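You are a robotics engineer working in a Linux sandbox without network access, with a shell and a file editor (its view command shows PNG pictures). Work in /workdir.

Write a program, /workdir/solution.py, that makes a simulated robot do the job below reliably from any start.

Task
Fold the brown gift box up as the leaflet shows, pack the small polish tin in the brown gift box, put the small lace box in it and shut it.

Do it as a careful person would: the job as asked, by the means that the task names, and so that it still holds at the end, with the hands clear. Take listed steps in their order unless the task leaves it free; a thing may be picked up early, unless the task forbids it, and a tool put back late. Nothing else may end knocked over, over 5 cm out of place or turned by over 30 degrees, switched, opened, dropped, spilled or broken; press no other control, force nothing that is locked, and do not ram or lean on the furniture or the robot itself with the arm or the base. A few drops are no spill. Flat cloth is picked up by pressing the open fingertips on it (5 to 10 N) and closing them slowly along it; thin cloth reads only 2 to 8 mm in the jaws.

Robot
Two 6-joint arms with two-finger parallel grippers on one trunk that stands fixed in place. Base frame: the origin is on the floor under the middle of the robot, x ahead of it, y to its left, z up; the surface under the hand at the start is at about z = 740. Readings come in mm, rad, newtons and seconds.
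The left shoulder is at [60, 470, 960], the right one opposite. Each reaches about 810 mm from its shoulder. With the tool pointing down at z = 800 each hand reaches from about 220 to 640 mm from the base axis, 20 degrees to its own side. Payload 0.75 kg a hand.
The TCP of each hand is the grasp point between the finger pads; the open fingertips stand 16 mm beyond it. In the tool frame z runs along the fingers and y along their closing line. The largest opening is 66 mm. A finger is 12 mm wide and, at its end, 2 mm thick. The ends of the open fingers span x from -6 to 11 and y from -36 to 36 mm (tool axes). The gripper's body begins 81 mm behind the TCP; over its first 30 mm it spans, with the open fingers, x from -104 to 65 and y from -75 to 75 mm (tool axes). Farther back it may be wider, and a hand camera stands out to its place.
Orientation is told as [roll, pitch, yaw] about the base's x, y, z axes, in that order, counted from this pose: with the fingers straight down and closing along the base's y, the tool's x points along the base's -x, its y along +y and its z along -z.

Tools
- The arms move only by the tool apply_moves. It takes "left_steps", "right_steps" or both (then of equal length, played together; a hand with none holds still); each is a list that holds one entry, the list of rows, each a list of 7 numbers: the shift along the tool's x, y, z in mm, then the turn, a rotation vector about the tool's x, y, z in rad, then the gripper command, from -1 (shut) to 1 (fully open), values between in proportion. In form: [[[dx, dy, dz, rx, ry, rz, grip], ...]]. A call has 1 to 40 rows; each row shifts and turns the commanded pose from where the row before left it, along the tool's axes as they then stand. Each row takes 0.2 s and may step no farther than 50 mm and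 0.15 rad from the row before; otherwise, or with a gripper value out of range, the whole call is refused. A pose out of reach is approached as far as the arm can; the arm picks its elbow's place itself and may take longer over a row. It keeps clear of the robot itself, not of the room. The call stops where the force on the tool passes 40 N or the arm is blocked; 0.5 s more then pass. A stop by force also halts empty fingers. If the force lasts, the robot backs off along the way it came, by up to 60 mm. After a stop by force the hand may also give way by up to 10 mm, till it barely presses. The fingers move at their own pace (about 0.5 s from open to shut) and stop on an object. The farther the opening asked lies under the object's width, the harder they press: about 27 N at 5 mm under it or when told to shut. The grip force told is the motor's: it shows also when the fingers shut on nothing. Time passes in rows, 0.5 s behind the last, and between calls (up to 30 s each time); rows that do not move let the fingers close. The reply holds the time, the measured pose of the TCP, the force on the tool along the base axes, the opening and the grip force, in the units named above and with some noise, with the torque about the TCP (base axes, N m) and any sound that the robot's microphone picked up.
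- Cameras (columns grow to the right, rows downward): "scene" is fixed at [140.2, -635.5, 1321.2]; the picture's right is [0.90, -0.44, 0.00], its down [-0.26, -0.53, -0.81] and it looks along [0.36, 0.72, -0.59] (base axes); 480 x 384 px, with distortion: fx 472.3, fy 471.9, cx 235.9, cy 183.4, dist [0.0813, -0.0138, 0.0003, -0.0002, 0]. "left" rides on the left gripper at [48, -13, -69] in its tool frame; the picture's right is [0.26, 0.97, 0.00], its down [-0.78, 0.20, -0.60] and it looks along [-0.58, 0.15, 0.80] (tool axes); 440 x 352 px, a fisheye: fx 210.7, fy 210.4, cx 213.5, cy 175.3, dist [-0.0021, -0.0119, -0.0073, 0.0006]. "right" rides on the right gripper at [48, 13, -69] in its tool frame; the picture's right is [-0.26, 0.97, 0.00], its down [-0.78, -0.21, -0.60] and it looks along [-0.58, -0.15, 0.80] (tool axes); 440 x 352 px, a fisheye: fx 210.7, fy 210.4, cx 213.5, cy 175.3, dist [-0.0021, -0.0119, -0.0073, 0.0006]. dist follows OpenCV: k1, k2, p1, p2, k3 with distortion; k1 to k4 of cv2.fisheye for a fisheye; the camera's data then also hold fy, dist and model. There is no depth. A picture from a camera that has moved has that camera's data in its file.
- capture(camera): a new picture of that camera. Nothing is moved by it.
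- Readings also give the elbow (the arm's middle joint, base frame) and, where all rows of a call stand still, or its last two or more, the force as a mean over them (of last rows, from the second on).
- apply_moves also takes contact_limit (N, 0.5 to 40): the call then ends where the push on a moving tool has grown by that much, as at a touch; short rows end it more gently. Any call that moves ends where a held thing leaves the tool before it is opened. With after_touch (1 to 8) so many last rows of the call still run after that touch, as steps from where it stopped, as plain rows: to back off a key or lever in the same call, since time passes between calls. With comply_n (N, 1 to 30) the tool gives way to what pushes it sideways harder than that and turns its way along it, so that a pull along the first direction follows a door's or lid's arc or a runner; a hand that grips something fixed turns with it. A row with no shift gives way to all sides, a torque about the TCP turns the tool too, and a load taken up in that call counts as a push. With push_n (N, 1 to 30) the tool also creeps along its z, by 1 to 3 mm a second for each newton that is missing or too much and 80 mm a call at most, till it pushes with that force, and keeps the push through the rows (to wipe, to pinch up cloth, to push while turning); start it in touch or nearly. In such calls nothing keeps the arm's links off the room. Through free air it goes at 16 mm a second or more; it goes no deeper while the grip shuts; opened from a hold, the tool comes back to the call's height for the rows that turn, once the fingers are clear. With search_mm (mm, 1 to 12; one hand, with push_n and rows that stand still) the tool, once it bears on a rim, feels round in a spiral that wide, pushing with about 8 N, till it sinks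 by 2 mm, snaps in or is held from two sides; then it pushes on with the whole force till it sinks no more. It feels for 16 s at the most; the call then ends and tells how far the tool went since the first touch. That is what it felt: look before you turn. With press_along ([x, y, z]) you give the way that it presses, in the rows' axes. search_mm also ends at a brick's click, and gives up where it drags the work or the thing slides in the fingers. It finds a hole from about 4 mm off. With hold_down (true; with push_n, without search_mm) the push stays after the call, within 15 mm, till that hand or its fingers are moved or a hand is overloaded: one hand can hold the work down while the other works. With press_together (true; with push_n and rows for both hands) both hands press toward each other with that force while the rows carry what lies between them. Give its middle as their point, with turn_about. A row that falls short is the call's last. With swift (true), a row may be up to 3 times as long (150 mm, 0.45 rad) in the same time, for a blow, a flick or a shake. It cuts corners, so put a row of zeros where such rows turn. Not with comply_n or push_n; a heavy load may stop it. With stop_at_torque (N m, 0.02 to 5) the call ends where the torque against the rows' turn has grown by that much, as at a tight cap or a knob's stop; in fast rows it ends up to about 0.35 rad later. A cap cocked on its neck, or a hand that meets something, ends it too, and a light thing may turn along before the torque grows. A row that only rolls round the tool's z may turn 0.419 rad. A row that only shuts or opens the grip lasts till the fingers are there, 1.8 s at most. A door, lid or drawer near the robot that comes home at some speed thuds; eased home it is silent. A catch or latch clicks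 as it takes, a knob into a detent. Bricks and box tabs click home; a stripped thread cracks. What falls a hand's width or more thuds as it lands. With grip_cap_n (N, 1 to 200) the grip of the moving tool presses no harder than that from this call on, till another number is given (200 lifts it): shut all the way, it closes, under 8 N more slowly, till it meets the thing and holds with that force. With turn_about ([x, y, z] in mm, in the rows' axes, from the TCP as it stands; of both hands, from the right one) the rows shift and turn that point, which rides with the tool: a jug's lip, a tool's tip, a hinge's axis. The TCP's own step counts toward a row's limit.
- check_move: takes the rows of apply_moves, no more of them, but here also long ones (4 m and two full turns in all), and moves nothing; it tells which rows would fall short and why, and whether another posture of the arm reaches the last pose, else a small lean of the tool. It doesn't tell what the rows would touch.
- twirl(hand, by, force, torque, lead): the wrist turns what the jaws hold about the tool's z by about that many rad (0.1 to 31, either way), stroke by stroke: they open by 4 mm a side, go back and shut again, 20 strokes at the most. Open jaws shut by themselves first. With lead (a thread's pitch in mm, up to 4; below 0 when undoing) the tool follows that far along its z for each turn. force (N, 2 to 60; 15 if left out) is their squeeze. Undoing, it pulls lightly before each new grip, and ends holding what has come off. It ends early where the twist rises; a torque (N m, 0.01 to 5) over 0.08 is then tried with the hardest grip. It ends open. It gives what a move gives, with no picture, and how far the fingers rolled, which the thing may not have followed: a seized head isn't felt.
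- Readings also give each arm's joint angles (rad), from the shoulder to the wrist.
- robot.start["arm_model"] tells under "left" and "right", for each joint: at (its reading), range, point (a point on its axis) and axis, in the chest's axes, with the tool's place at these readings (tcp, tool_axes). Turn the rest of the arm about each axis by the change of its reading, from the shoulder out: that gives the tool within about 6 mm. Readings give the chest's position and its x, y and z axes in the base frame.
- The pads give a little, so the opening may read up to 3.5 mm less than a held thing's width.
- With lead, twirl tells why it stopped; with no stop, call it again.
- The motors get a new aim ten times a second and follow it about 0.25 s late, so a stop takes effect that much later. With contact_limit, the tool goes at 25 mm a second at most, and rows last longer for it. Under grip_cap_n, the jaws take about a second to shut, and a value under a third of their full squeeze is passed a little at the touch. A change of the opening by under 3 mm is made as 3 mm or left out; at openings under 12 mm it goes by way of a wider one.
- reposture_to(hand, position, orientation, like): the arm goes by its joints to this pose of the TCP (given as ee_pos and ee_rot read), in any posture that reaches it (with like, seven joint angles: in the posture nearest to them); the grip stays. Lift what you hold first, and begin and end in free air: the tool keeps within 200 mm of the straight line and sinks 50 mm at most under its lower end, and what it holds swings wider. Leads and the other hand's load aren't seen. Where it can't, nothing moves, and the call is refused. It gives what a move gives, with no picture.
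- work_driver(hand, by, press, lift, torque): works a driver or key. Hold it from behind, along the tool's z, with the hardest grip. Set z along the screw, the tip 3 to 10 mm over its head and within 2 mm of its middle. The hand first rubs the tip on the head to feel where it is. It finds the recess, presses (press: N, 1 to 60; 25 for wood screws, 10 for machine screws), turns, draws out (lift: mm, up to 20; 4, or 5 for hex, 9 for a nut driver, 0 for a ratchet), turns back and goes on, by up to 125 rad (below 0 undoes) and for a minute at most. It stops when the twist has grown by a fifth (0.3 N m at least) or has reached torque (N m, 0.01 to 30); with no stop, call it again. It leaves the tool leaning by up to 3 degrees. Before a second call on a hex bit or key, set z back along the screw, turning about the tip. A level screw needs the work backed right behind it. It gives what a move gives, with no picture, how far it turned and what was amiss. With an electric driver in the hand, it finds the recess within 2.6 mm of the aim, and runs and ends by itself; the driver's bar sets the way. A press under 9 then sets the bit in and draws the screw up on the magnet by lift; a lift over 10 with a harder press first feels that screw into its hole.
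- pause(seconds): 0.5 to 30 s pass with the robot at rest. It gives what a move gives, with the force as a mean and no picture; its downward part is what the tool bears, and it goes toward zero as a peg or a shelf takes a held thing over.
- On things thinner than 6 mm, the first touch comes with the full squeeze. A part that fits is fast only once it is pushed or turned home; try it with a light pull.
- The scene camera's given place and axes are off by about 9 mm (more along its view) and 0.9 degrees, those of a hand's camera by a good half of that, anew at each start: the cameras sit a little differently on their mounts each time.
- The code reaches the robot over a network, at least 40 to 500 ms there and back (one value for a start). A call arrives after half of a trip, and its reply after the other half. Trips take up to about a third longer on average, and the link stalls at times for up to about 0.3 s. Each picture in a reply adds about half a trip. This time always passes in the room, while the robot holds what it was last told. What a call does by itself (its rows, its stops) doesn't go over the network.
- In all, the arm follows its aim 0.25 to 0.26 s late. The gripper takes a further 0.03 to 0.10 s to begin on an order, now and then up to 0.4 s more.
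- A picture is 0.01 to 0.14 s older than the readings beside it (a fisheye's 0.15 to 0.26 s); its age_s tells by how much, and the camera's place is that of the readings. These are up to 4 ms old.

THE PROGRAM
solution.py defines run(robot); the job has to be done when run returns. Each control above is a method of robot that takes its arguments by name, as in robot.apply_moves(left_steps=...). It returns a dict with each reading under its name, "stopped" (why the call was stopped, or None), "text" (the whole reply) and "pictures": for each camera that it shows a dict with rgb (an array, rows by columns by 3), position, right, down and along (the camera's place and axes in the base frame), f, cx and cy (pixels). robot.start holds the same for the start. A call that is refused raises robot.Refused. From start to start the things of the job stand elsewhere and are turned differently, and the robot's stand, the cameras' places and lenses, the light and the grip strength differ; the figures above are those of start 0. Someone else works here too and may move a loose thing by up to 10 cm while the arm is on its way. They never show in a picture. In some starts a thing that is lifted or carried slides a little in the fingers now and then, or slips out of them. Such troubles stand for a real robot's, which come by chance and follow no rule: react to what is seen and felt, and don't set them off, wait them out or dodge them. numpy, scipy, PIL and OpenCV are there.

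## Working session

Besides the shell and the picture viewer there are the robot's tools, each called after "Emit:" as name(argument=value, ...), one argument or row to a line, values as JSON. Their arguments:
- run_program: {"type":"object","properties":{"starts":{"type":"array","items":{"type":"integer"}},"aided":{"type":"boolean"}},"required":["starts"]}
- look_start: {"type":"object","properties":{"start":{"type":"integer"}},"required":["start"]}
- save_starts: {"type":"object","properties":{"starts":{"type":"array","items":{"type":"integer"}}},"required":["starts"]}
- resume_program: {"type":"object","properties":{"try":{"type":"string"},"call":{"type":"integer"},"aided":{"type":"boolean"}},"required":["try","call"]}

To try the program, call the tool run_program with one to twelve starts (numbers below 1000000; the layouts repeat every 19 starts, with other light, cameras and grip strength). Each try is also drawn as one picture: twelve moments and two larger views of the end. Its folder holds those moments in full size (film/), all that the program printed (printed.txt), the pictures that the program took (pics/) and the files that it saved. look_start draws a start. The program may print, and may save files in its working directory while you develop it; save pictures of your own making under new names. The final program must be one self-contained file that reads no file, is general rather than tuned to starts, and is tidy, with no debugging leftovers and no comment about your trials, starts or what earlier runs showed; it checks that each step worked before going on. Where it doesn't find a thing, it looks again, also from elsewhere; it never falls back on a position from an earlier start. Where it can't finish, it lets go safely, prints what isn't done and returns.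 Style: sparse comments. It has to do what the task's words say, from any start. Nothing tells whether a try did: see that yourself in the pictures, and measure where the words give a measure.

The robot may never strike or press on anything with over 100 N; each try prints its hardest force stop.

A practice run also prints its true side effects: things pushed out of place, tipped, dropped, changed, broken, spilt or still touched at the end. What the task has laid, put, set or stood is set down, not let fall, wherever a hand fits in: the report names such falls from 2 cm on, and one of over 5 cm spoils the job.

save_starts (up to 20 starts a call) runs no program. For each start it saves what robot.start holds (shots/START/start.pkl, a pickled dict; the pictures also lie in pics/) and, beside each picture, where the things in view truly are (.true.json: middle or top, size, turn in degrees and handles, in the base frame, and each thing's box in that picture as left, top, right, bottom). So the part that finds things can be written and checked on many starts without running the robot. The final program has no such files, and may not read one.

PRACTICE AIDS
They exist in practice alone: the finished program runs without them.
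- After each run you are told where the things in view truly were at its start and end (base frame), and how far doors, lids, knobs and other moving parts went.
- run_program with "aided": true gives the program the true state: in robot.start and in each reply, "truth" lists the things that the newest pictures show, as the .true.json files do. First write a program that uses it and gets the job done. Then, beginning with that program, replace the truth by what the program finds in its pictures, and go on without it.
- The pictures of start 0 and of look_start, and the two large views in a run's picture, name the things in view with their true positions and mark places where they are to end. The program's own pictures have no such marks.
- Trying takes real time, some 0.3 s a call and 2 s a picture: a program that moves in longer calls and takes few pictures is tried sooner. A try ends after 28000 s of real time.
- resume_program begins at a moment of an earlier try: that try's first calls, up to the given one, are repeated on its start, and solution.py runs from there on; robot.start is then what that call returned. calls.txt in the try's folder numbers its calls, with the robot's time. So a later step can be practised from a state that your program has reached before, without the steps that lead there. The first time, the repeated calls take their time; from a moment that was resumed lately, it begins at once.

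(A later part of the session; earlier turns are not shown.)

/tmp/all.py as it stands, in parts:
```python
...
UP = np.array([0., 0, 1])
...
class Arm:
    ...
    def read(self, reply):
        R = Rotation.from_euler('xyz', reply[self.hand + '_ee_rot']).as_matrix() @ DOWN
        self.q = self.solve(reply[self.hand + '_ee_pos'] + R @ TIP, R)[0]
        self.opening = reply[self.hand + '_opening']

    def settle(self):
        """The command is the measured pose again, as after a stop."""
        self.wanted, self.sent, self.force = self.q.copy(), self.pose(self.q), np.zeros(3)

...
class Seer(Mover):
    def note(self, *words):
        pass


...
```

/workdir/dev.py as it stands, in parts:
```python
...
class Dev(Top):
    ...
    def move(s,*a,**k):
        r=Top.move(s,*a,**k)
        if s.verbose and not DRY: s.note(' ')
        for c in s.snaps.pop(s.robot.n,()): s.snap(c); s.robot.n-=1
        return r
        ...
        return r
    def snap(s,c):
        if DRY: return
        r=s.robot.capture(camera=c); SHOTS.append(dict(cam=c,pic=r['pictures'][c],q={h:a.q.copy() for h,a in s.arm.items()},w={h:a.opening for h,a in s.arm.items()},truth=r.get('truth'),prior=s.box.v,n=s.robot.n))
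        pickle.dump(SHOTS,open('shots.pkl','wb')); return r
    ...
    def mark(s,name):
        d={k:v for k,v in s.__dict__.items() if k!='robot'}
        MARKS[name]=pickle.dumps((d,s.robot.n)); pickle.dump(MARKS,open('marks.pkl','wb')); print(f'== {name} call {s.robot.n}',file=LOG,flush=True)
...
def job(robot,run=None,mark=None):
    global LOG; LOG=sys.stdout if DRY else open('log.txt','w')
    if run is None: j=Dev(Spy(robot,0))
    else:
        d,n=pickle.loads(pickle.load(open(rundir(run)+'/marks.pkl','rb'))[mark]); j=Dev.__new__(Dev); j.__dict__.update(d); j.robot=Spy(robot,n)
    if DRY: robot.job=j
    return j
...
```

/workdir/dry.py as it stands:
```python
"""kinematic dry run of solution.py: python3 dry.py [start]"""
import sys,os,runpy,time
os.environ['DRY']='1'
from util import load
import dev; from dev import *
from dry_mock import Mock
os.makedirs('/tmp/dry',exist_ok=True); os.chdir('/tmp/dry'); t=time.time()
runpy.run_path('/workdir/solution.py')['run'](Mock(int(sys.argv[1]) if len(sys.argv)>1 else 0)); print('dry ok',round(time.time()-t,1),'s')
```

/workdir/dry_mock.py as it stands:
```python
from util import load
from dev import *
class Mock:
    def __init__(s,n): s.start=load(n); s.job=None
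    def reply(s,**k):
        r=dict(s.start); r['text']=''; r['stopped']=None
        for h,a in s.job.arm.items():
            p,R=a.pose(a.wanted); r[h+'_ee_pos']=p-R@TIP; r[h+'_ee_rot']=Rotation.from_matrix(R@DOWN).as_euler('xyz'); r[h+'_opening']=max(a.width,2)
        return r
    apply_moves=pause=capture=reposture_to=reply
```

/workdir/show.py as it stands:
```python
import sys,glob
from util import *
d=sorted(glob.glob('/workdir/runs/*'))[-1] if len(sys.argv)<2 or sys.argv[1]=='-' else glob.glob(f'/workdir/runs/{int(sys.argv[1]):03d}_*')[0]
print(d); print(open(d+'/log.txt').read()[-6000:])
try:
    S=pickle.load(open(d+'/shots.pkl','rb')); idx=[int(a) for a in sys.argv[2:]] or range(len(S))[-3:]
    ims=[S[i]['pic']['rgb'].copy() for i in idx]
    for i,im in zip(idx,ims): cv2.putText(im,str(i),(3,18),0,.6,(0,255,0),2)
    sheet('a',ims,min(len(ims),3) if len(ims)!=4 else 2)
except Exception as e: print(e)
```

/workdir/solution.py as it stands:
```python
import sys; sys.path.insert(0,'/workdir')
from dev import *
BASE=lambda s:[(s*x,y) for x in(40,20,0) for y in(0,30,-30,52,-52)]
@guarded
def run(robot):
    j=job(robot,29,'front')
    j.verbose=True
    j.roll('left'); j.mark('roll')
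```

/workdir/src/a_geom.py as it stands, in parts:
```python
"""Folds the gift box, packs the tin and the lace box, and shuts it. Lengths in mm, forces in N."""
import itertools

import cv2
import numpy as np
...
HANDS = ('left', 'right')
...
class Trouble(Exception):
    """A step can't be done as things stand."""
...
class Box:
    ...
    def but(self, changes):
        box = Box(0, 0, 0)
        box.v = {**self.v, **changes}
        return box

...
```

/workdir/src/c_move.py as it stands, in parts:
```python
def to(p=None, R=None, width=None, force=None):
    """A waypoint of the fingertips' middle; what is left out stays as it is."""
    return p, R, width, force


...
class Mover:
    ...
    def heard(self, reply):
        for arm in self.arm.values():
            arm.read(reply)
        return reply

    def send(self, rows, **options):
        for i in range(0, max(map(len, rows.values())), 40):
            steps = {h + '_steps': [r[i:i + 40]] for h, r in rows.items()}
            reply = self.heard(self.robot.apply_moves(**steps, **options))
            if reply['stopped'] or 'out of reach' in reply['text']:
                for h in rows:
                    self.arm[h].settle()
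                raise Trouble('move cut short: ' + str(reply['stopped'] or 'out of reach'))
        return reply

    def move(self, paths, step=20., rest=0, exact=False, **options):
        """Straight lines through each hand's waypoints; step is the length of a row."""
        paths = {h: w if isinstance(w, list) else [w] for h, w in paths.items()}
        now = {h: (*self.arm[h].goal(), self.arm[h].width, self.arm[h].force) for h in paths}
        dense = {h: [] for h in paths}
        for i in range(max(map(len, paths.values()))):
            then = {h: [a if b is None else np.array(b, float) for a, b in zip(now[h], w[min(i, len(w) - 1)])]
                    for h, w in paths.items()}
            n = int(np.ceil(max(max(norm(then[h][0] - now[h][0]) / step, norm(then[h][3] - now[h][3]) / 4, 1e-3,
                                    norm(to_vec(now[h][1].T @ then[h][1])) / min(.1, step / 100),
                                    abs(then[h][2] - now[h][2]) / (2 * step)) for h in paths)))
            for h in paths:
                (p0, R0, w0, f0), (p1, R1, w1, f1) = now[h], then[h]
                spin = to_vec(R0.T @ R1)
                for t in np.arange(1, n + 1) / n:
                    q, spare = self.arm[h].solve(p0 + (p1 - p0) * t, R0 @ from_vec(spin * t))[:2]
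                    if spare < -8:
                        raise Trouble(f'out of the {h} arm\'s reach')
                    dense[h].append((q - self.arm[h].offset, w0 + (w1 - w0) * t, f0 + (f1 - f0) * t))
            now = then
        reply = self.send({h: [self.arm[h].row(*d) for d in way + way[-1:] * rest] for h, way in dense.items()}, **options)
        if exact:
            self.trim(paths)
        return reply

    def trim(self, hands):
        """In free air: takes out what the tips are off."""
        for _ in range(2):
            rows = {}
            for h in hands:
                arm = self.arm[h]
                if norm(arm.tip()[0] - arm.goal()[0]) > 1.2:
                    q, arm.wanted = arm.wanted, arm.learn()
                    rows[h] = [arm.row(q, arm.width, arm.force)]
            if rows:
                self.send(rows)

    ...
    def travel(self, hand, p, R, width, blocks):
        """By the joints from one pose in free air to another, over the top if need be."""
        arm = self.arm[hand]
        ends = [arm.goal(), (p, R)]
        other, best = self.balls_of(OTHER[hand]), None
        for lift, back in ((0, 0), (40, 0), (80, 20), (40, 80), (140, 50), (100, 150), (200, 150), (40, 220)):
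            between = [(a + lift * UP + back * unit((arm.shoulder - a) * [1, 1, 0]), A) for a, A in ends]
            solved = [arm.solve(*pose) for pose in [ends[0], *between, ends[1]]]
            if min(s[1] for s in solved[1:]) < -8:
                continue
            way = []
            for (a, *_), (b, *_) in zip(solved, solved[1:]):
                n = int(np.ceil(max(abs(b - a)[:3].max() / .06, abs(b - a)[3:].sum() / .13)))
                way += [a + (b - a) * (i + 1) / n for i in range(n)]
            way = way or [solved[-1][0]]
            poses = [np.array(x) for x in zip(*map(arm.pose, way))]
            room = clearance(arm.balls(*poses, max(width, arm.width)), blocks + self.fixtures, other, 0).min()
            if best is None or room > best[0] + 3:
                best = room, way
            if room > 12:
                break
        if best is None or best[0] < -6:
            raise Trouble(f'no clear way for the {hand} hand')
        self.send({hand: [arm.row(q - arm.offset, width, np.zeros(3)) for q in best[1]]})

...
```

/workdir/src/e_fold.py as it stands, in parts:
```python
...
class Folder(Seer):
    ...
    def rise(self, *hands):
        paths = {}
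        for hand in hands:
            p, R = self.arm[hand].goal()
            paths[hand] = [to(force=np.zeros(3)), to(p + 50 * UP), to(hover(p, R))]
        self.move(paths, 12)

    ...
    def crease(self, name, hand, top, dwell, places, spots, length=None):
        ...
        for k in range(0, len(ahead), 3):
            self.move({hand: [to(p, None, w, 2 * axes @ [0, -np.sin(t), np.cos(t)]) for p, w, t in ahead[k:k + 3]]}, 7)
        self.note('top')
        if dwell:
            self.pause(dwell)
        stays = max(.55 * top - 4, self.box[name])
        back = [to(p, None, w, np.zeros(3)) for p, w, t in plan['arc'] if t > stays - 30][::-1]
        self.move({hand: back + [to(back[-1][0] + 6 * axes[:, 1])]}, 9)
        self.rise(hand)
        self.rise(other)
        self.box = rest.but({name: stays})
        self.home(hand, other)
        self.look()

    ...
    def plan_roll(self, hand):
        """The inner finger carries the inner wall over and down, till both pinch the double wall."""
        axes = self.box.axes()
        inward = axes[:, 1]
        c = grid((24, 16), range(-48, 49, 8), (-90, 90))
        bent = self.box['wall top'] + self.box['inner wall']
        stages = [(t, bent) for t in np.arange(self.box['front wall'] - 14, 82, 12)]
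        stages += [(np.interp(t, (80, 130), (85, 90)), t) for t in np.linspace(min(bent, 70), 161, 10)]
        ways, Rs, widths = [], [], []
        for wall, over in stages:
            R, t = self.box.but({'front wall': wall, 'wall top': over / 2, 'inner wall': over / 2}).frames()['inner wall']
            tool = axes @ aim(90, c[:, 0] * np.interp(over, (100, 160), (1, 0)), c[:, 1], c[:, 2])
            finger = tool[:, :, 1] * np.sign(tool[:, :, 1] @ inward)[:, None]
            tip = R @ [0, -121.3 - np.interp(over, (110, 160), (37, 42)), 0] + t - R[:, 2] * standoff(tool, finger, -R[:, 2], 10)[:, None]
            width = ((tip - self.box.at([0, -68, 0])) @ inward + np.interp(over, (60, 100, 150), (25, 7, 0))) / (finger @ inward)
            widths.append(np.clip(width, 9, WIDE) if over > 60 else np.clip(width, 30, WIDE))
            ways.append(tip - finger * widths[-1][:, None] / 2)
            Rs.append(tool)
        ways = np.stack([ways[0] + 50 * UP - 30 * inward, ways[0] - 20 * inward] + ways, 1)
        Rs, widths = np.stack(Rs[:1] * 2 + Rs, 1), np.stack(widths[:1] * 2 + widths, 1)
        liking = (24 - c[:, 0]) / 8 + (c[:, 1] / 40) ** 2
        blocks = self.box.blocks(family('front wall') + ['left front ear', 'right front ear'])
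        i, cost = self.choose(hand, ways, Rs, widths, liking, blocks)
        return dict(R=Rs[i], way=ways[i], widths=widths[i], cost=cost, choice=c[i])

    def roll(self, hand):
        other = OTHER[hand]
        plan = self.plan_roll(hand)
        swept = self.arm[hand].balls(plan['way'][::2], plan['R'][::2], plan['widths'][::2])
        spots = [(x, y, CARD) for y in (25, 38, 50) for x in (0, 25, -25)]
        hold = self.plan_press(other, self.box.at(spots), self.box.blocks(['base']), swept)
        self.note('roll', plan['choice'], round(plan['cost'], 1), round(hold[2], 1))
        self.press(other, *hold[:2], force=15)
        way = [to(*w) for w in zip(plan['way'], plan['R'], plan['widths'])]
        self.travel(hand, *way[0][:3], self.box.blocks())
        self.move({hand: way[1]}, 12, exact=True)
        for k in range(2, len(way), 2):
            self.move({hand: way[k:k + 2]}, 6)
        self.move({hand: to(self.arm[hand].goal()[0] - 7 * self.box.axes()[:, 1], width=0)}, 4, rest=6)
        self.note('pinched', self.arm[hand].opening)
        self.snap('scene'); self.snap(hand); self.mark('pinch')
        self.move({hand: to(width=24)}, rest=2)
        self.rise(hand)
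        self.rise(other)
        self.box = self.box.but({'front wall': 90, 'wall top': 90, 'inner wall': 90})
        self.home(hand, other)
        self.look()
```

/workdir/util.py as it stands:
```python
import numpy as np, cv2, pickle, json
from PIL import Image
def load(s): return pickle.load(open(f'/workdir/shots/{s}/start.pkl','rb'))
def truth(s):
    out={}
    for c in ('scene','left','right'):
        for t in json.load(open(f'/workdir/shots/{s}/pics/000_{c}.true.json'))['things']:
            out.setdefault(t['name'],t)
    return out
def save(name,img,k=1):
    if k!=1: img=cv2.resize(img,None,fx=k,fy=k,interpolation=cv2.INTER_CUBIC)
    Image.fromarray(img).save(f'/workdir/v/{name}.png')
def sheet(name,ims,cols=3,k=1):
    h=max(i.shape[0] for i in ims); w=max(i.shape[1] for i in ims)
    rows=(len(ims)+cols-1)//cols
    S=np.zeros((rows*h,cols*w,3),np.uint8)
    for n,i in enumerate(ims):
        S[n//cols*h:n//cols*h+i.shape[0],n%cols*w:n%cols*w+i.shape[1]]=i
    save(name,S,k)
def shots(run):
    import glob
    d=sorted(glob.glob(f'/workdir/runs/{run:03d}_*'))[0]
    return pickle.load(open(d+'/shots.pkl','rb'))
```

```bash
cd /workdir && python3 show.py - | cut -c1-190 | sed 's/ lf=[56]//; s/ rbe=\(89\|90\)//; s/ lbe=\(89\|90\)//' | tail -22
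```

```text
190   Le[-4.4  1.5 -0.5] | x=424.8 y=11.0 yaw=195.1 fw=45 lid=15 rs=85 rfe=89 ls=80 lfe=92 lbe=80
191   Le[-4.4  1.6 -0.6] Re[-1.   0.8 -1.9] | x=424.6 y=11.0 yaw=195.1 fw=45 lid=15 rs=85 rfe=89 ls=80 lfe=92 lbe=80
195   Le[ 0.7 -1.8 -0.6] Re[-0.5  1.2 -1.9] | x=424.2 y=10.4 yaw=195.2 fw=45 lid=15 rs=85 rfe=89 ls=80 lfe=92 lbe=80
196   Le[-1.1 -2.4 -0.6] Re[-0.3  1.3 -1.7] | x=424.2 y=10.3 yaw=195.2 fw=45 lid=15 rs=85 rfe=89 ls=80 lfe=92 lbe=80
197   Le[-1.1 -4.7 -3.2] Re[-0.1  1.3 -1.7] | x=424.2 y=10.4 yaw=195.2 fw=64 wt=2 lid=15 rs=85 rfe=89 ls=80 lfe=92 lbe=80
198   Le[-1.8 -4.  -2. ] Re[ 0.   1.4 -1.7] | x=424.2 y=10.2 yaw=195.1 fw=81 wt=4 iw=3 lid=15 rs=85 rfe=89 ls=80 lfe=92 lbe=80
199   Le[-1.5 -1.1  1.1] Re[ 0.   1.5 -1.7] | x=424.0 y=10.1 yaw=195.1 fw=91 wt=12 iw=10 lid=15 rs=84 rfe=100 ls=80 lfe=95 lbe=80
200   Le[-1.4  1.6  5. ] Re[ 0.1  1.6 -1.7] | x=424.0 y=9.9 yaw=194.9 fw=92 wt=40 iw=13 lid=15 rs=84 rfe=113 ls=80 lfe=101 lbe=80
201   Le[-2.1  1.   6.6] Re[ 0.2  1.7 -1.7] | x=423.8 y=9.8 yaw=195.0 fw=91 wt=67 iw=22 lid=15 rs=85 rfe=101 ls=85 lfe=103 lbe=80
202   Le[-3.8  0.1  5.2] Re[ 0.2  1.7 -1.7] | x=423.9 y=9.6 yaw=195.0 fw=89 wt=98 iw=36 lid=15 rs=90 rfe=91 ls=91 lfe=92 lbe=80
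Traceback (most recent call last):
  File "/workdir/dev.py", line 42, in move
    r=Top.move(s,*a,**k)
  File "/tmp/all.py", line 334, in move
    reply = self.send({h: [self.arm[h].row(*d) for d in way + way[-1:] * rest] for h, way in dense.items()}, **options)
  File "/workdir/dev.py", line 48, in send
    r=Top.send(s,rows,**k)
  File "/tmp/all.py", line 311, in send
    raise Trouble('move cut short: ' + str(reply['stopped'] or 'out of reach'))
dev.Trouble: move cut short: stopped in row 2 (left hand): the held thing left the tool; the commanded pose is now the measured one

[Errno 2] No such file or directory: '/workdir/runs/030_start0/shots.pkl'
```

```bash
cd /workdir && python3 - <<'E'
s=open('src/c_move.py').read()
a=s.index("    def send("); b=s.index("    def move(")
s=s[:a]+'''    def send(self, ways, carrying=False, **options):
        """Plays each hand's list of joint angles, opening and push."""
        done = 0
        while done < max(map(len, ways.values())):
            steps = {h + '_steps': [[self.arm[h].row(*d) for d in way[done:done + 40]]] for h, way in ways.items()}
            reply = self.heard(self.robot.apply_moves(**steps, **options))
            why = reply['stopped'] or 'out of reach' * ('out of reach' in reply['text'])
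            if why:
                for h in ways:
                    self.arm[h].settle()
                row = re.search(r'row (\\d+)', why)
                if carrying or 'left the tool' not in why or not row:
                    raise Trouble('move cut short: ' + why)
            done += int(row[1]) if why else 40
        return reply

'''+s[b:]
s=s.replace("reply = self.send({h: [self.arm[h].row(*d) for d in way + way[-1:] * rest] for h, way in dense.items()}, **options)","reply = self.send({h: way + way[-1:] * rest for h, way in dense.items()}, **options)")
s=s.replace("rows[h] = [arm.row(q, arm.width, arm.force)]","rows[h] = [(q, arm.width, arm.force)]")
s=s.replace("[arm.row(q - arm.offset, width, np.zeros(3)) for q in best[1]]","[(q - arm.offset, width, np.zeros(3)) for q in best[1]]")
open('src/c_move.py','w').write(s)
s=open('src/a_geom.py').read().replace("import itertools\n","import itertools\nimport re\n"); open('src/a_geom.py','w').write(s)
E
python3 dry.py | grep -v '^[0-9]* *| *$' | grep -v -e '^==' -e top | tail -4
```

```text
188 roll [ 24.  -8. -90.] 0.1 1.5 Le[-4.3  1.4 -0.4] | 
202 pinched 2 | 
dry ok 0.7 s
```

Emit:
resume_program(
  try="029_start0",
  call=188,
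  aided=true,
)

```text
start 0: the program ran to its end; ended at 518 s after 25 calls; force stops 0; side effects: none; picture: runs/031_start0/film.png
truly, at the start (base frame, mm): brown gift box middle [395.0, 29.0, 741.0], turned 175.0 degrees; small polish tin middle [316.0, 283.0, 749.0], turned -86.0 degrees; brown gift box inside top [395.0, 28.0, 743.0], turned 175.0 degrees; small lace box middle [538.0, 285.0, 749.0], turned -131.0 degrees; shoe cream jar middle [378.0, 455.0, 766.0], turned -85.0 degrees; shoe cream jar middle [463.0, 455.0, 766.0], turned -100.0 degrees; brown gift box right back ear middle [277.0, -50.0, 741.0], turned to 0.0 degrees (shut 90.0, open 0.0); brown gift box right side middle [285.0, 40.0, 741.0], turned to 0.0 degrees (shut 90.0, open 0.0); shoe cream jar middle [548.0, 455.0, 766.0], turned -70.0 degrees; brown gift box back wall middle [387.0, -61.0, 741.0], turned to -0.0 degrees (shut 90.0, open 0.0); brown gift box right lid wing middle [279.0, -140.0, 741.0], turned to 0.0 degrees (shut 90.0, open 0.0); foot rest middle [403.0, 540.0, 753.0], turned 0.0 degrees; brown gift box lid middle [379.0, -146.0, 741.0], turned to -0.0 degrees (shut 90.0, open 0.0); brown gift box right front ear middle [293.0, 132.0, 741.0], turned to -0.0 degrees (shut 90.0, open 0.0); brown gift box inner wall middle [408.0, 174.0, 741.0], turned to -0.0 degrees (shut 90.0, open 0.0); thumb nut middle [528.0, 540.0, 747.0], turned 0.0 degrees
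truly, at the end (base frame, mm): brown gift box middle [426.0, 12.0, 742.0], turned -166.0 degrees; small polish tin middle [316.0, 283.0, 749.0], turned -86.0 degrees; brown gift box inside top [427.0, 11.0, 743.0], turned -166.0 degrees; small lace box middle [538.0, 285.0, 749.0], turned -131.0 degrees; brown gift box inner wall middle [408.0, 86.0, 800.0], turned to 39.9 degrees (shut 90.0, open 0.0); brown gift box wall top middle [403.0, 105.0, 783.0], turned to 52.8 degrees (shut 90.0, open 0.0); brown gift box right front ear middle [355.0, 60.0, 765.0], turned to 89.4 degrees (shut 90.0, open 0.0); brown gift box front wall middle [406.0, 92.0, 760.0], turned to 51.6 degrees (shut 90.0, open 0.0); brown gift box right lid wing middle [373.0, -183.0, 760.0], turned to 0.1 degrees (shut 90.0, open 0.0); brown gift box right back ear middle [384.0, -64.0, 765.0], turned to 89.5 degrees (shut 90.0, open 0.0); brown gift box right side middle [343.0, -9.0, 766.0], turned to 90.4 degrees (shut 90.0, open 0.0); brown gift box left front ear middle [468.0, 89.0, 768.0], turned to 89.0 degrees (shut 90.0, open 0.0); brown gift box lid middle [469.0, -156.0, 759.0], turned to 16.8 degrees (shut 90.0, open 0.0); brown gift box lid flap middle [488.0, -230.0, 784.0], turned to 5.5 degrees (shut 90.0, open 0.0); brown gift box back wall middle [449.0, -75.0, 741.0], turned to -0.0 degrees (shut 90.0, open 0.0); brown gift box left side middle [512.0, 34.0, 766.0], turned to 84.5 degrees (shut 90.0, open 0.0)
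truly, parts that move: brown gift box right back ear turns from 90 (shut) to 0 (open) degrees: 0 at the start, 0 to 89.6 on the way, 89.5 at the end; brown gift box right side turns from 90 (shut) to 0 (open) degrees: 0 at the start, 0 to 90.4 on the way, 90.4 at the end; brown gift box back wall turns from 90 (shut) to 0 (open) degrees: -0 at the start, -0 to 5.1 on the way, -0 at the end; brown gift box right lid wing turns from 90 (shut) to 0 (open) degrees: 0 at the start, 0 to 0.1 on the way, 0.1 at the end; brown gift box lid turns from 90 (shut) to 0 (open) degrees: -0 at the start, -0 to 16.8 on the way, 16.8 at the end; brown gift box right front ear turns from 90 (shut) to 0 (open) degrees: -0 at the start, -0 to 113.6 on the way, 89.4 at the end; brown gift box inner wall turns from 90 (shut) to 0 (open) degrees: -0 at the start, -0 to 76.9 on the way, 39.9 at the end; brown gift box wall top turns from 90 (shut) to 0 (open) degrees: 1.4 at the start, 1.4 to 97.5 on the way, 52.8 at the end
```

```bash
cd /workdir && python3 show.py - 0 1 | cut -c1-190 | sed 's/ lf=[56]//; s/ rbe=\(89\|90\)//; s/ lbe=\(89\|90\)//' | tail -11
```

```text
202   Le[-3.1  0.5  5. ] Re[ 0.5  1.6 -1.9] | x=424.0 y=9.9 yaw=194.9 fw=90 wt=97 iw=38 lid=15 rs=90 rfe=93 ls=90 lfe=93 lbe=80
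203   Re[ 0.6  1.6 -1.6] | x=424.1 y=9.7 yaw=194.9 fw=90 wt=98 iw=56 lid=15 rs=90 rfe=92 ls=90 lfe=92 lbe=80
204   Le[-2.4  5.1 11.9] dq[  5 -21  -3 -10  -2  -9][110111] | x=425.8 y=10.9 yaw=194.3 z=-4 rock=5 fw=89 wt=87 iw=76 bw=5 lid=16 rs=90 rfe=90 ls=90 lfe=90 lbe=80
204 pinched 17.9 Le[-2.4  5.1 11.9] dq[  5 -21  -3 -10  -2  -9][110111] | x=425.8 y=10.9 yaw=194.3 z=-4 rock=5 fw=89 wt=87 iw=76 bw=5 lid=16 rs=90 rfe=90 ls=90 lfe=90 lbe=80
== pinch call 206
207   Le[-4.5  3.9 14.4] dq[  3 -28   1 -17  -3 -13][110111] | x=426.9 y=11.2 yaw=194.1 fw=87 wt=83 iw=63 lid=16 rs=90 rfe=90 ls=89 lfe=89 lbe=80
208   Le[-3.3  1.3 12.8] dq[  2 -22  -5 -15   3 -10][111100] | x=426.2 y=12.3 yaw=194.3 fw=52 wt=53 iw=40 lid=17 rs=90 rfe=89 ls=84 lfe=89 lbe=80
209   Le[-3.9  2.  14.9] dq[  1 -24  -9 -15   4 -10][111100] Re[-10.9  -5.   34.9] dq[  5 -53  -7 -34  -8   3][010001] | x=426.2 y=12.3 yaw=194.3 fw=52 wt=53 iw=40 lid=17 rs=90 rfe=89 r
213 look#3 x=426.2 y=12.3 yaw=194.4 fw=52 wt=53 iw=40 lid=17 rs=90 rfe=89 ls=84 lfe=89 lbe=80
== roll call 213
```

View /workdir/v/a.png

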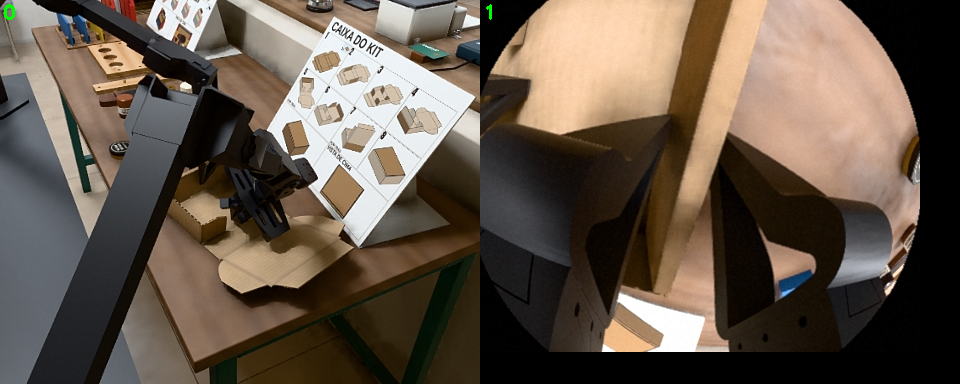

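```bash
cd /workdir
python3 - <<'E'
s=open('src/c_move.py').read()
a=s.index("    def send("); b=s.index("    def move(")
s=s[:a]+'''    def send(self, ways, **options):
        """Plays each hand's list of joint angles, opening and push."""
        for first in range(0, max(map(len, ways.values())), 40):
            steps = {h + '_steps': [[self.arm[h].row(*d) for d in way[first:first + 40]]] for h, way in ways.items()}
            reply = self.heard(self.robot.apply_moves(**steps, **options))
            if reply['stopped'] or 'out of reach' in reply['text']:
                for h in HANDS if reply['stopped'] else ways:
                    self.arm[h].settle()
                raise Trouble('move cut short: ' + str(reply['stopped'] or 'out of reach'))
        return reply

    def grip(self, hand, width, rows=3, **options):
        return self.move({hand: to(width=width)}, 40, rest=rows - 1, **options)

'''+s[b:]
open('src/c_move.py','w').write(s)
s=open('src/a_geom.py').read().replace("import re\n",""); open('src/a_geom.py','w').write(s)
s=open('src/e_fold.py').read()
a=s.index("        for k in range(2, len(way), 2):"); b=s.index("        self.rise(hand)\n        self.rise(other)\n        self.box = self.box.but({'front wall': 90")
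s=s[:a]+'''        self.move({hand: way[2:-7]}, 6)
        self.move({hand: way[-7:]}, 5)
        self.mark('low')
        for k in range(3):
            r = self.grip(hand, 0, 5)
            self.note('pinched', self.arm[hand].opening, r[hand + '_grip_force'])
            if self.arm[hand].opening < 12:
                break
            self.grip(hand, 26)
        self.snap('scene'); self.snap(hand); self.mark('pinch')
        self.grip(hand, 26)
'''+s[b:]
s=s.replace("np.interp(over, (60, 100, 150), (25, 7, 0))","np.interp(over, (60, 100, 150), (25, 7, 2))")
s=s.replace("for y in (25, 38, 50) for x in (0, 25, -25)","for y in (10, 25, 40) for x in (0, 25, -25)")
open('src/e_fold.py','w').write(s)
E
python3 dry.py | grep -v '^[0-9]* *| *$' | grep -v -e '^==' -e top | tail -4
```

```text
188 roll [ 24.  -8. -90.] 0.1 1.8 Le[-4.3  1.4 -0.4] | 
196 pinched 2 0.1 | 
dry ok 0.7 s
```

Emit:
resume_program(
  try="029_start0",
  call=188,
  aided=true,
)

```text
start 0: the program ran to its end; ended at 512 s after 19 calls; force stops 0; side effects: none; picture: runs/032_start0/film.png
truly, at the start (base frame, mm): brown gift box middle [395.0, 29.0, 741.0], turned 175.0 degrees; small polish tin middle [316.0, 283.0, 749.0], turned -86.0 degrees; brown gift box inside top [395.0, 28.0, 743.0], turned 175.0 degrees; small lace box middle [538.0, 285.0, 749.0], turned -131.0 degrees; shoe cream jar middle [378.0, 455.0, 766.0], turned -85.0 degrees; shoe cream jar middle [463.0, 455.0, 766.0], turned -100.0 degrees; brown gift box right back ear middle [277.0, -50.0, 741.0], turned to 0.0 degrees (shut 90.0, open 0.0); brown gift box right side middle [285.0, 40.0, 741.0], turned to 0.0 degrees (shut 90.0, open 0.0); shoe cream jar middle [548.0, 455.0, 766.0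], turned -70.0 degrees; brown gift box back wall middle [387.0, -61.0, 741.0], turned to -0.0 degrees (shut 90.0, open 0.0); brown gift box right lid wing middle [279.0, -140.0, 741.0], turned to 0.0 degrees (shut 90.0, open 0.0); foot rest middle [403.0, 540.0, 753.0], turned 0.0 degrees; brown gift box lid middle [379.0, -146.0, 741.0], turned to -0.0 degrees (shut 90.0, open 0.0); brown gift box right front ear middle [293.0, 132.0, 741.0], turned to -0.0 degrees (shut 90.0, open 0.0); brown gift box inner wall middle [408.0, 174.0, 741.0], turned to -0.0 degrees (shut 90.0, open 0.0); thumb nut middle [528.0, 540.0, 747.0], turned 0.0 degrees
truly, at the end (base frame, mm): brown gift box middle [424.0, 9.0, 742.0], turned -165.0 degrees; small polish tin middle [316.0, 283.0, 749.0], turned -86.0 degrees; brown gift box inside top [425.0, 7.0, 743.0], turned -165.0 degrees; small lace box middle [538.0, 285.0, 749.0], turned -131.0 degrees; brown gift box inner wall middle [405.0, 82.0, 798.0], turned to 61.1 degrees (shut 90.0, open 0.0); brown gift box wall top middle [400.0, 102.0, 783.0], turned to 36.8 degrees (shut 90.0, open 0.0); brown gift box right front ear middle [352.0, 55.0, 766.0], turned to 89.4 degrees (shut 90.0, open 0.0); brown gift box right lid wing middle [373.0, -188.0, 759.0], turned to 0.1 degrees (shut 90.0, open 0.0); brown gift box front wall middle [403.0, 88.0, 760.0], turned to 51.5 degrees (shut 90.0, open 0.0); brown gift box right back ear middle [382.0, -68.0, 766.0], turned to 89.6 degrees (shut 90.0, open 0.0); brown gift box right side middle [340.0, -14.0, 766.0], turned to 88.3 degrees (shut 90.0, open 0.0); brown gift box left front ear middle [466.0, 85.0, 768.0], turned to 89.0 degrees (shut 90.0, open 0.0); brown gift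 box lid middle [469.0, -160.0, 758.0], turned to 15.7 degrees (shut 90.0, open 0.0); brown gift box lid flap middle [488.0, -234.0, 782.0], turned to 5.5 degrees (shut 90.0, open 0.0); brown gift box back wall middle [447.0, -79.0, 741.0], turned to -0.0 degrees (shut 90.0, open 0.0); brown gift box left side middle [510.0, 31.0, 766.0], turned to 84.5 degrees (shut 90.0, open 0.0)
truly, parts that move: brown gift box right back ear turns from 90 (shut) to 0 (open) degrees: 0 at the start, 0 to 89.6 on the way, 89.6 at the end; brown gift box right side turns from 90 (shut) to 0 (open) degrees: 0 at the start, 0 to 88.3 on the way, 88.3 at the end; brown gift box back wall turns from 90 (shut) to 0 (open) degrees: -0 at the start, -0 to -0 on the way, -0 at the end; brown gift box right lid wing turns from 90 (shut) to 0 (open) degrees: 0 at the start, 0 to 0.1 on the way, 0.1 at the end; brown gift box lid turns from 90 (shut) to 0 (open) degrees: -0 at the start, -0 to 15.7 on the way, 15.7 at the end; brown gift box right front ear turns from 90 (shut) to 0 (open) degrees: -0 at the start, -0 to 102.4 on the way, 89.4 at the end; brown gift box inner wall turns from 90 (shut) to 0 (open) degrees: -0 at the start, -0 to 111.5 on the way, 61.1 at the end; brown gift box wall top turns from 90 (shut) to 0 (open) degrees: 1.4 at the start, 1.4 to 71.3 on the way, 36.8 at the end
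```

```bash
cd /workdir && python3 show.py - 0 1 | cut -c1-190 | sed 's/ lf=[56]//; s/ rbe=\(89\|90\)//; s/ lbe=\(89\|90\)//' | tail -12; sed -n 196,203p runs/032_start0/calls.txt
```

```text
196   Le[0.2 1.5 1.4] Re[ 0.2  1.7 -1.9] | x=424.2 y=10.3 yaw=195.2 fw=91 wt=13 iw=11 lid=15 rs=84 rfe=102 ls=80 lfe=96 lbe=80
197   Le[-2.2  1.6  6. ] Re[ 0.2  2.2 -1.6] | x=424.1 y=9.9 yaw=195.0 fw=89 wt=71 iw=85 lid=15 rs=88 rfe=91 ls=88 lfe=91 lbe=80
== low call 197
198   Le[-2.7 -4.3  4.5] Re[-0.   3.2 -1.9] | x=424.7 y=9.0 yaw=194.7 fw=90 wt=68 iw=112 lid=15 rs=88 rfe=90 ls=88 lfe=90 lbe=80
198 pinched 8.4 23.7 Le[-2.7 -4.3  4.5] Re[-0.   3.2 -1.9] | x=424.7 y=9.0 yaw=194.7 fw=90 wt=68 iw=112 lid=15 rs=88 rfe=90 ls=88 lfe=90 lbe=80
== pinch call 200
201   Le[-0.4  0.9  3. ] Re[ 0.1  3.1 -1.8] | x=424.7 y=8.8 yaw=194.7 fw=88 wt=62 iw=98 lid=15 rs=88 rfe=90 ls=88 lfe=89 lbe=80
202   Re[ 0.3  3.4 -1.8] | x=424.5 y=8.5 yaw=194.8 fw=52 wt=37 iw=61 lid=16 rs=88 rfe=89 ls=84 lfe=89 lbe=80
203   Le[0.2 1.6 1.6] | x=424.3 y=8.5 yaw=194.8 fw=52 wt=37 iw=61 lid=16 rs=88 rfe=89 ls=84 lfe=89 lbe=80
207 look#3 x=424.3 y=8.4 yaw=194.8 fw=52 wt=37 iw=61 lid=16 rs=88 rfe=89 ls=84 lfe=89 lbe=80
== roll call 207

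196 490.4 s apply_moves
197 495.3 s apply_moves
198 497.4 s apply_moves
199 497.7 s capture
200 498.0 s capture
201 500.0 s apply_moves
202 502.9 s apply_moves
203 506.4 s apply_moves
```

```bash
cd /workdir
cat > solution.py <<'E'
import sys; sys.path.insert(0,'/workdir')
from dev import *
@guarded
def run(robot):
    j=job(robot,32,'pinch'); h='left'; a=j.arm[h]
    def n(w): j.note(w,a.opening,j.robot.last[h+'_grip_force'])
    j.snap(h); n('start')
    for f in(6,12):
        j.move({h:to(force=-f*UP)},5,rest=2); n(f)
    j.move({h:to(force=0*UP)},5,rest=1)
    j.grip(h,0,6,grip_cap_n=6); n('cap')
    for f in(6,12,18):
        j.move({h:to(force=-f*UP)},5,rest=2); n(f)
    j.snap(h)
    j.move({h:to(force=0*UP)},5,rest=1)
    j.grip(h,26,4,grip_cap_n=200); n('open')
    j.rise(h); n('up')
E
python3 dry.py | tail -1
```

```text
dry ok 0.0 s
```

Emit:
resume_program(
  try="032_start0",
  call=200,
  aided=true,
)

```text
start 0: the program ran to its end; ended at 498 s after 1 calls; force stops 0; side effects: care box is still touched; care box front is still touched; care box inner is still touched; picture: runs/033_start0/film.png
truly, at the start (base frame, mm): brown gift box middle [395.0, 29.0, 741.0], turned 175.0 degrees; small polish tin middle [316.0, 283.0, 749.0], turned -86.0 degrees; brown gift box inside top [395.0, 28.0, 743.0], turned 175.0 degrees; small lace box middle [538.0, 285.0, 749.0], turned -131.0 degrees; shoe cream jar middle [378.0, 455.0, 766.0], turned -85.0 degrees; shoe cream jar middle [463.0, 455.0, 766.0], turned -100.0 degrees; brown gift box right back ear middle [277.0, -50.0, 741.0], turned to 0.0 degrees (shut 90.0, open 0.0); brown gift box right side middle [285.0, 40.0, 741.0], turned to 0.0 degrees (shut 90.0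, open 0.0); shoe cream jar middle [548.0, 455.0, 766.0], turned -70.0 degrees; brown gift box back wall middle [387.0, -61.0, 741.0], turned to -0.0 degrees (shut 90.0, open 0.0); brown gift box right lid wing middle [279.0, -140.0, 741.0], turned to 0.0 degrees (shut 90.0, open 0.0); foot rest middle [403.0, 540.0, 753.0], turned 0.0 degrees; brown gift box lid middle [379.0, -146.0, 741.0], turned to -0.0 degrees (shut 90.0, open 0.0); brown gift box right front ear middle [293.0, 132.0, 741.0], turned to -0.0 degrees (shut 90.0, open 0.0); brown gift box inner wall middle [408.0, 174.0, 741.0], turned to -0.0 degrees (shut 90.0, open 0.0); thumb nut middle [528.0, 540.0, 747.0], turned 0.0 degrees
truly, at the end (base frame, mm): brown gift box middle [425.0, 9.0, 741.0], turned -165.0 degrees; small polish tin middle [316.0, 283.0, 749.0], turned -86.0 degrees; brown gift box inside top [425.0, 7.0, 743.0], turned -165.0 degrees; small lace box middle [538.0, 285.0, 749.0], turned -131.0 degrees; brown gift box inner wall middle [410.0, 67.0, 768.0], turned to 111.5 degrees (shut 90.0, open 0.0); brown gift box front wall middle [408.0, 73.0, 766.0], turned to 90.5 degrees (shut 90.0, open 0.0); brown gift box wall top middle [409.0, 70.0, 791.0], turned to 68.4 degrees (shut 90.0, open 0.0); brown gift box back wall middle [448.0, -79.0, 741.0], turned to 0.0 degrees (shut 90.0, open 0.0); brown gift box left back ear middle [501.0, -41.0, 766.0], turned to 80.3 degrees (shut 90.0, open 0.0); brown gift box right back ear middle [383.0, -68.0, 766.0], turned to 89.6 degrees (shut 90.0, open 0.0); brown gift box right front ear middle [353.0, 55.0, 766.0], turned to 90.0 degrees (shut 90.0, open 0.0); brown gift box left side middle [509.0, 31.0, 766.0], turned to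 88.3 degrees (shut 90.0, open 0.0); brown gift box right side middle [340.0, -13.0, 766.0], turned to 88.3 degrees (shut 90.0, open 0.0); brown gift box lid middle [469.0, -159.0, 758.0], turned to 15.4 degrees (shut 90.0, open 0.0); brown gift box left lid wing middle [566.0, -137.0, 759.0], turned to 0.0 degrees (shut 90.0, open 0.0); brown gift box right lid wing middle [373.0, -188.0, 759.0], turned to 0.1 degrees (shut 90.0, open 0.0)
truly, parts that move: brown gift box right back ear turns from 90 (shut) to 0 (open) degrees: 0 at the start, 0 to 89.6 on the way, 89.6 at the end; brown gift box right side turns from 90 (shut) to 0 (open) degrees: 0 at the start, 0 to 88.3 on the way, 88.3 at the end; brown gift box back wall turns from 90 (shut) to 0 (open) degrees: -0 at the start, -0 to -0 on the way, 0 at the end; brown gift box right lid wing turns from 90 (shut) to 0 (open) degrees: 0 at the start, 0 to 0.1 on the way, 0.1 at the end; brown gift box lid turns from 90 (shut) to 0 (open) degrees: -0 at the start, -0 to 15.4 on the way, 15.4 at the end; brown gift box right front ear turns from 90 (shut) to 0 (open) degrees: -0 at the start, -0 to 102.4 on the way, 90 at the end; brown gift box inner wall turns from 90 (shut) to 0 (open) degrees: -0 at the start, -0 to 111.5 on the way, 111.5 at the end; brown gift box wall top turns from 90 (shut) to 0 (open) degrees: 1.4 at the start, 1.4 to 71.3 on the way, 68.4 at the end
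```

```bash
cd /workdir && tail -4 runs/033_start0/log.txt; python3 - <<'E'
s=open('dev.py').read()
s=s.replace("        for c in s.snaps.pop","        for c in s.snaps.pop")
s=s.replace("    def snap(s,c):","    def n(s,h,*w): s.note(*w,s.arm[h].opening,s.robot.last[h+'_grip_force'])\n    def snap(s,c):")
open('dev.py','w').write(s)
E
```

```text
  File "solution.py", line 6, in n
    def n(w): j.note(w,a.opening,j.robot.last[h+'_grip_force'])
                                 ~~~~~~~~~~~~^^^^^^^^^^^^^^^^^
KeyError: 'left_grip_force'
```

```bash
cd /workdir && sed -i "s/j.robot.last\[h+'_grip_force'\]/j.robot.last.get(h+'_grip_force')/" solution.py && sed -i "s/s.robot.last\[h+'_grip_force'\]/s.robot.last.get(h+'_grip_force')/" dev.py && python3 - <<'E'
s=open('/workdir/dry_mock.py').read()
s=s.replace("    apply_moves=pause=capture=reposture_to=reply","    apply_moves=pause=reposture_to=reply\n    def capture(s,**k): return dict(text='',stopped=None,pictures={})")
open('/workdir/dry_mock.py','w').write(s)
E
python3 dry.py | tail -1
```

```text
dry ok 0.0 s
```

Emit:
resume_program(
  try="032_start0",
  call=200,
  aided=true,
)

```text
start 0: the program ran to its end; ended at 517 s after 12 calls; force stops 0; side effects: care box is still touched; picture: runs/034_start0/film.png
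truly, at the start (base frame, mm): brown gift box middle [395.0, 29.0, 741.0], turned 175.0 degrees; small polish tin middle [316.0, 283.0, 749.0], turned -86.0 degrees; brown gift box inside top [395.0, 28.0, 743.0], turned 175.0 degrees; small lace box middle [538.0, 285.0, 749.0], turned -131.0 degrees; shoe cream jar middle [378.0, 455.0, 766.0], turned -85.0 degrees; shoe cream jar middle [463.0, 455.0, 766.0], turned -100.0 degrees; brown gift box right back ear middle [277.0, -50.0, 741.0], turned to 0.0 degrees (shut 90.0, open 0.0); brown gift box right side middle [285.0, 40.0, 741.0], turned to 0.0 degrees (shut 90.0, open 0.0); shoe cream jar middle [548.0, 455.0, 766.0], turned -70.0 degrees; brown gift box back wall middle [387.0, -61.0, 741.0], turned to -0.0 degrees (shut 90.0, open 0.0); brown gift box right lid wing middle [279.0, -140.0, 741.0], turned to 0.0 degrees (shut 90.0, open 0.0); foot rest middle [403.0, 540.0, 753.0], turned 0.0 degrees; brown gift box lid middle [379.0, -146.0, 741.0], turned to -0.0 degrees (shut 90.0, open 0.0); brown gift box right front ear middle [293.0, 132.0, 741.0], turned to -0.0 degrees (shut 90.0, open 0.0); brown gift box inner wall middle [408.0, 174.0, 741.0], turned to -0.0 degrees (shut 90.0, open 0.0); thumb nut middle [528.0, 540.0, 747.0], turned 0.0 degrees
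truly, at the end (base frame, mm): brown gift box middle [425.0, 8.0, 741.0], turned -165.0 degrees; small polish tin middle [316.0, 283.0, 749.0], turned -86.0 degrees; brown gift box inside top [425.0, 6.0, 743.0], turned -165.0 degrees; small lace box middle [538.0, 285.0, 749.0], turned -131.0 degrees; brown gift box back wall middle [448.0, -80.0, 741.0], turned to 0.0 degrees (shut 90.0, open 0.0); brown gift box right back ear middle [383.0, -69.0, 766.0], turned to 89.6 degrees (shut 90.0, open 0.0); brown gift box left back ear middle [502.0, -42.0, 768.0], turned to 80.3 degrees (shut 90.0, open 0.0); brown gift box inner wall middle [405.0, 80.0, 795.0], turned to 67.7 degrees (shut 90.0, open 0.0); brown gift box wall top middle [400.0, 101.0, 783.0], turned to 37.3 degrees (shut 90.0, open 0.0); brown gift box left side middle [510.0, 30.0, 766.0], turned to 84.5 degrees (shut 90.0, open 0.0); brown gift box right side middle [340.0, -15.0, 766.0], turned to 88.3 degrees (shut 90.0, open 0.0); brown gift box front wall middle [404.0, 87.0, 760.0], turned to 51.6 degrees (shut 90.0, open 0.0); brown gift box left front ear middle [466.0, 85.0, 768.0], turned to 88.9 degrees (shut 90.0, open 0.0); brown gift box right front ear middle [352.0, 54.0, 766.0], turned to 89.4 degrees (shut 90.0, open 0.0); brown gift box lid middle [469.0, -160.0, 759.0], turned to 16.1 degrees (shut 90.0, open 0.0); brown gift box left lid wing middle [566.0, -137.0, 759.0], turned to 0.0 degrees (shut 90.0, open 0.0)
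truly, parts that move: brown gift box right back ear turns from 90 (shut) to 0 (open) degrees: 0 at the start, 0 to 89.6 on the way, 89.6 at the end; brown gift box right side turns from 90 (shut) to 0 (open) degrees: 0 at the start, 0 to 88.3 on the way, 88.3 at the end; brown gift box back wall turns from 90 (shut) to 0 (open) degrees: -0 at the start, -0 to 1.8 on the way, 0 at the end; brown gift box right lid wing turns from 90 (shut) to 0 (open) degrees: 0 at the start, 0 to 0.1 on the way, 0.1 at the end; brown gift box lid turns from 90 (shut) to 0 (open) degrees: -0 at the start, -0 to 16.1 on the way, 16.1 at the end; brown gift box right front ear turns from 90 (shut) to 0 (open) degrees: -0 at the start, -0 to 90 on the way, 89.4 at the end; brown gift box inner wall turns from 90 (shut) to 0 (open) degrees: -0 at the start, -0 to 114 on the way, 67.7 at the end; brown gift box front wall turns from 90 (shut) to 0 (open) degrees: 90.5 at the start, 51.6 to 90.5 on the way, 51.6 at the end
```

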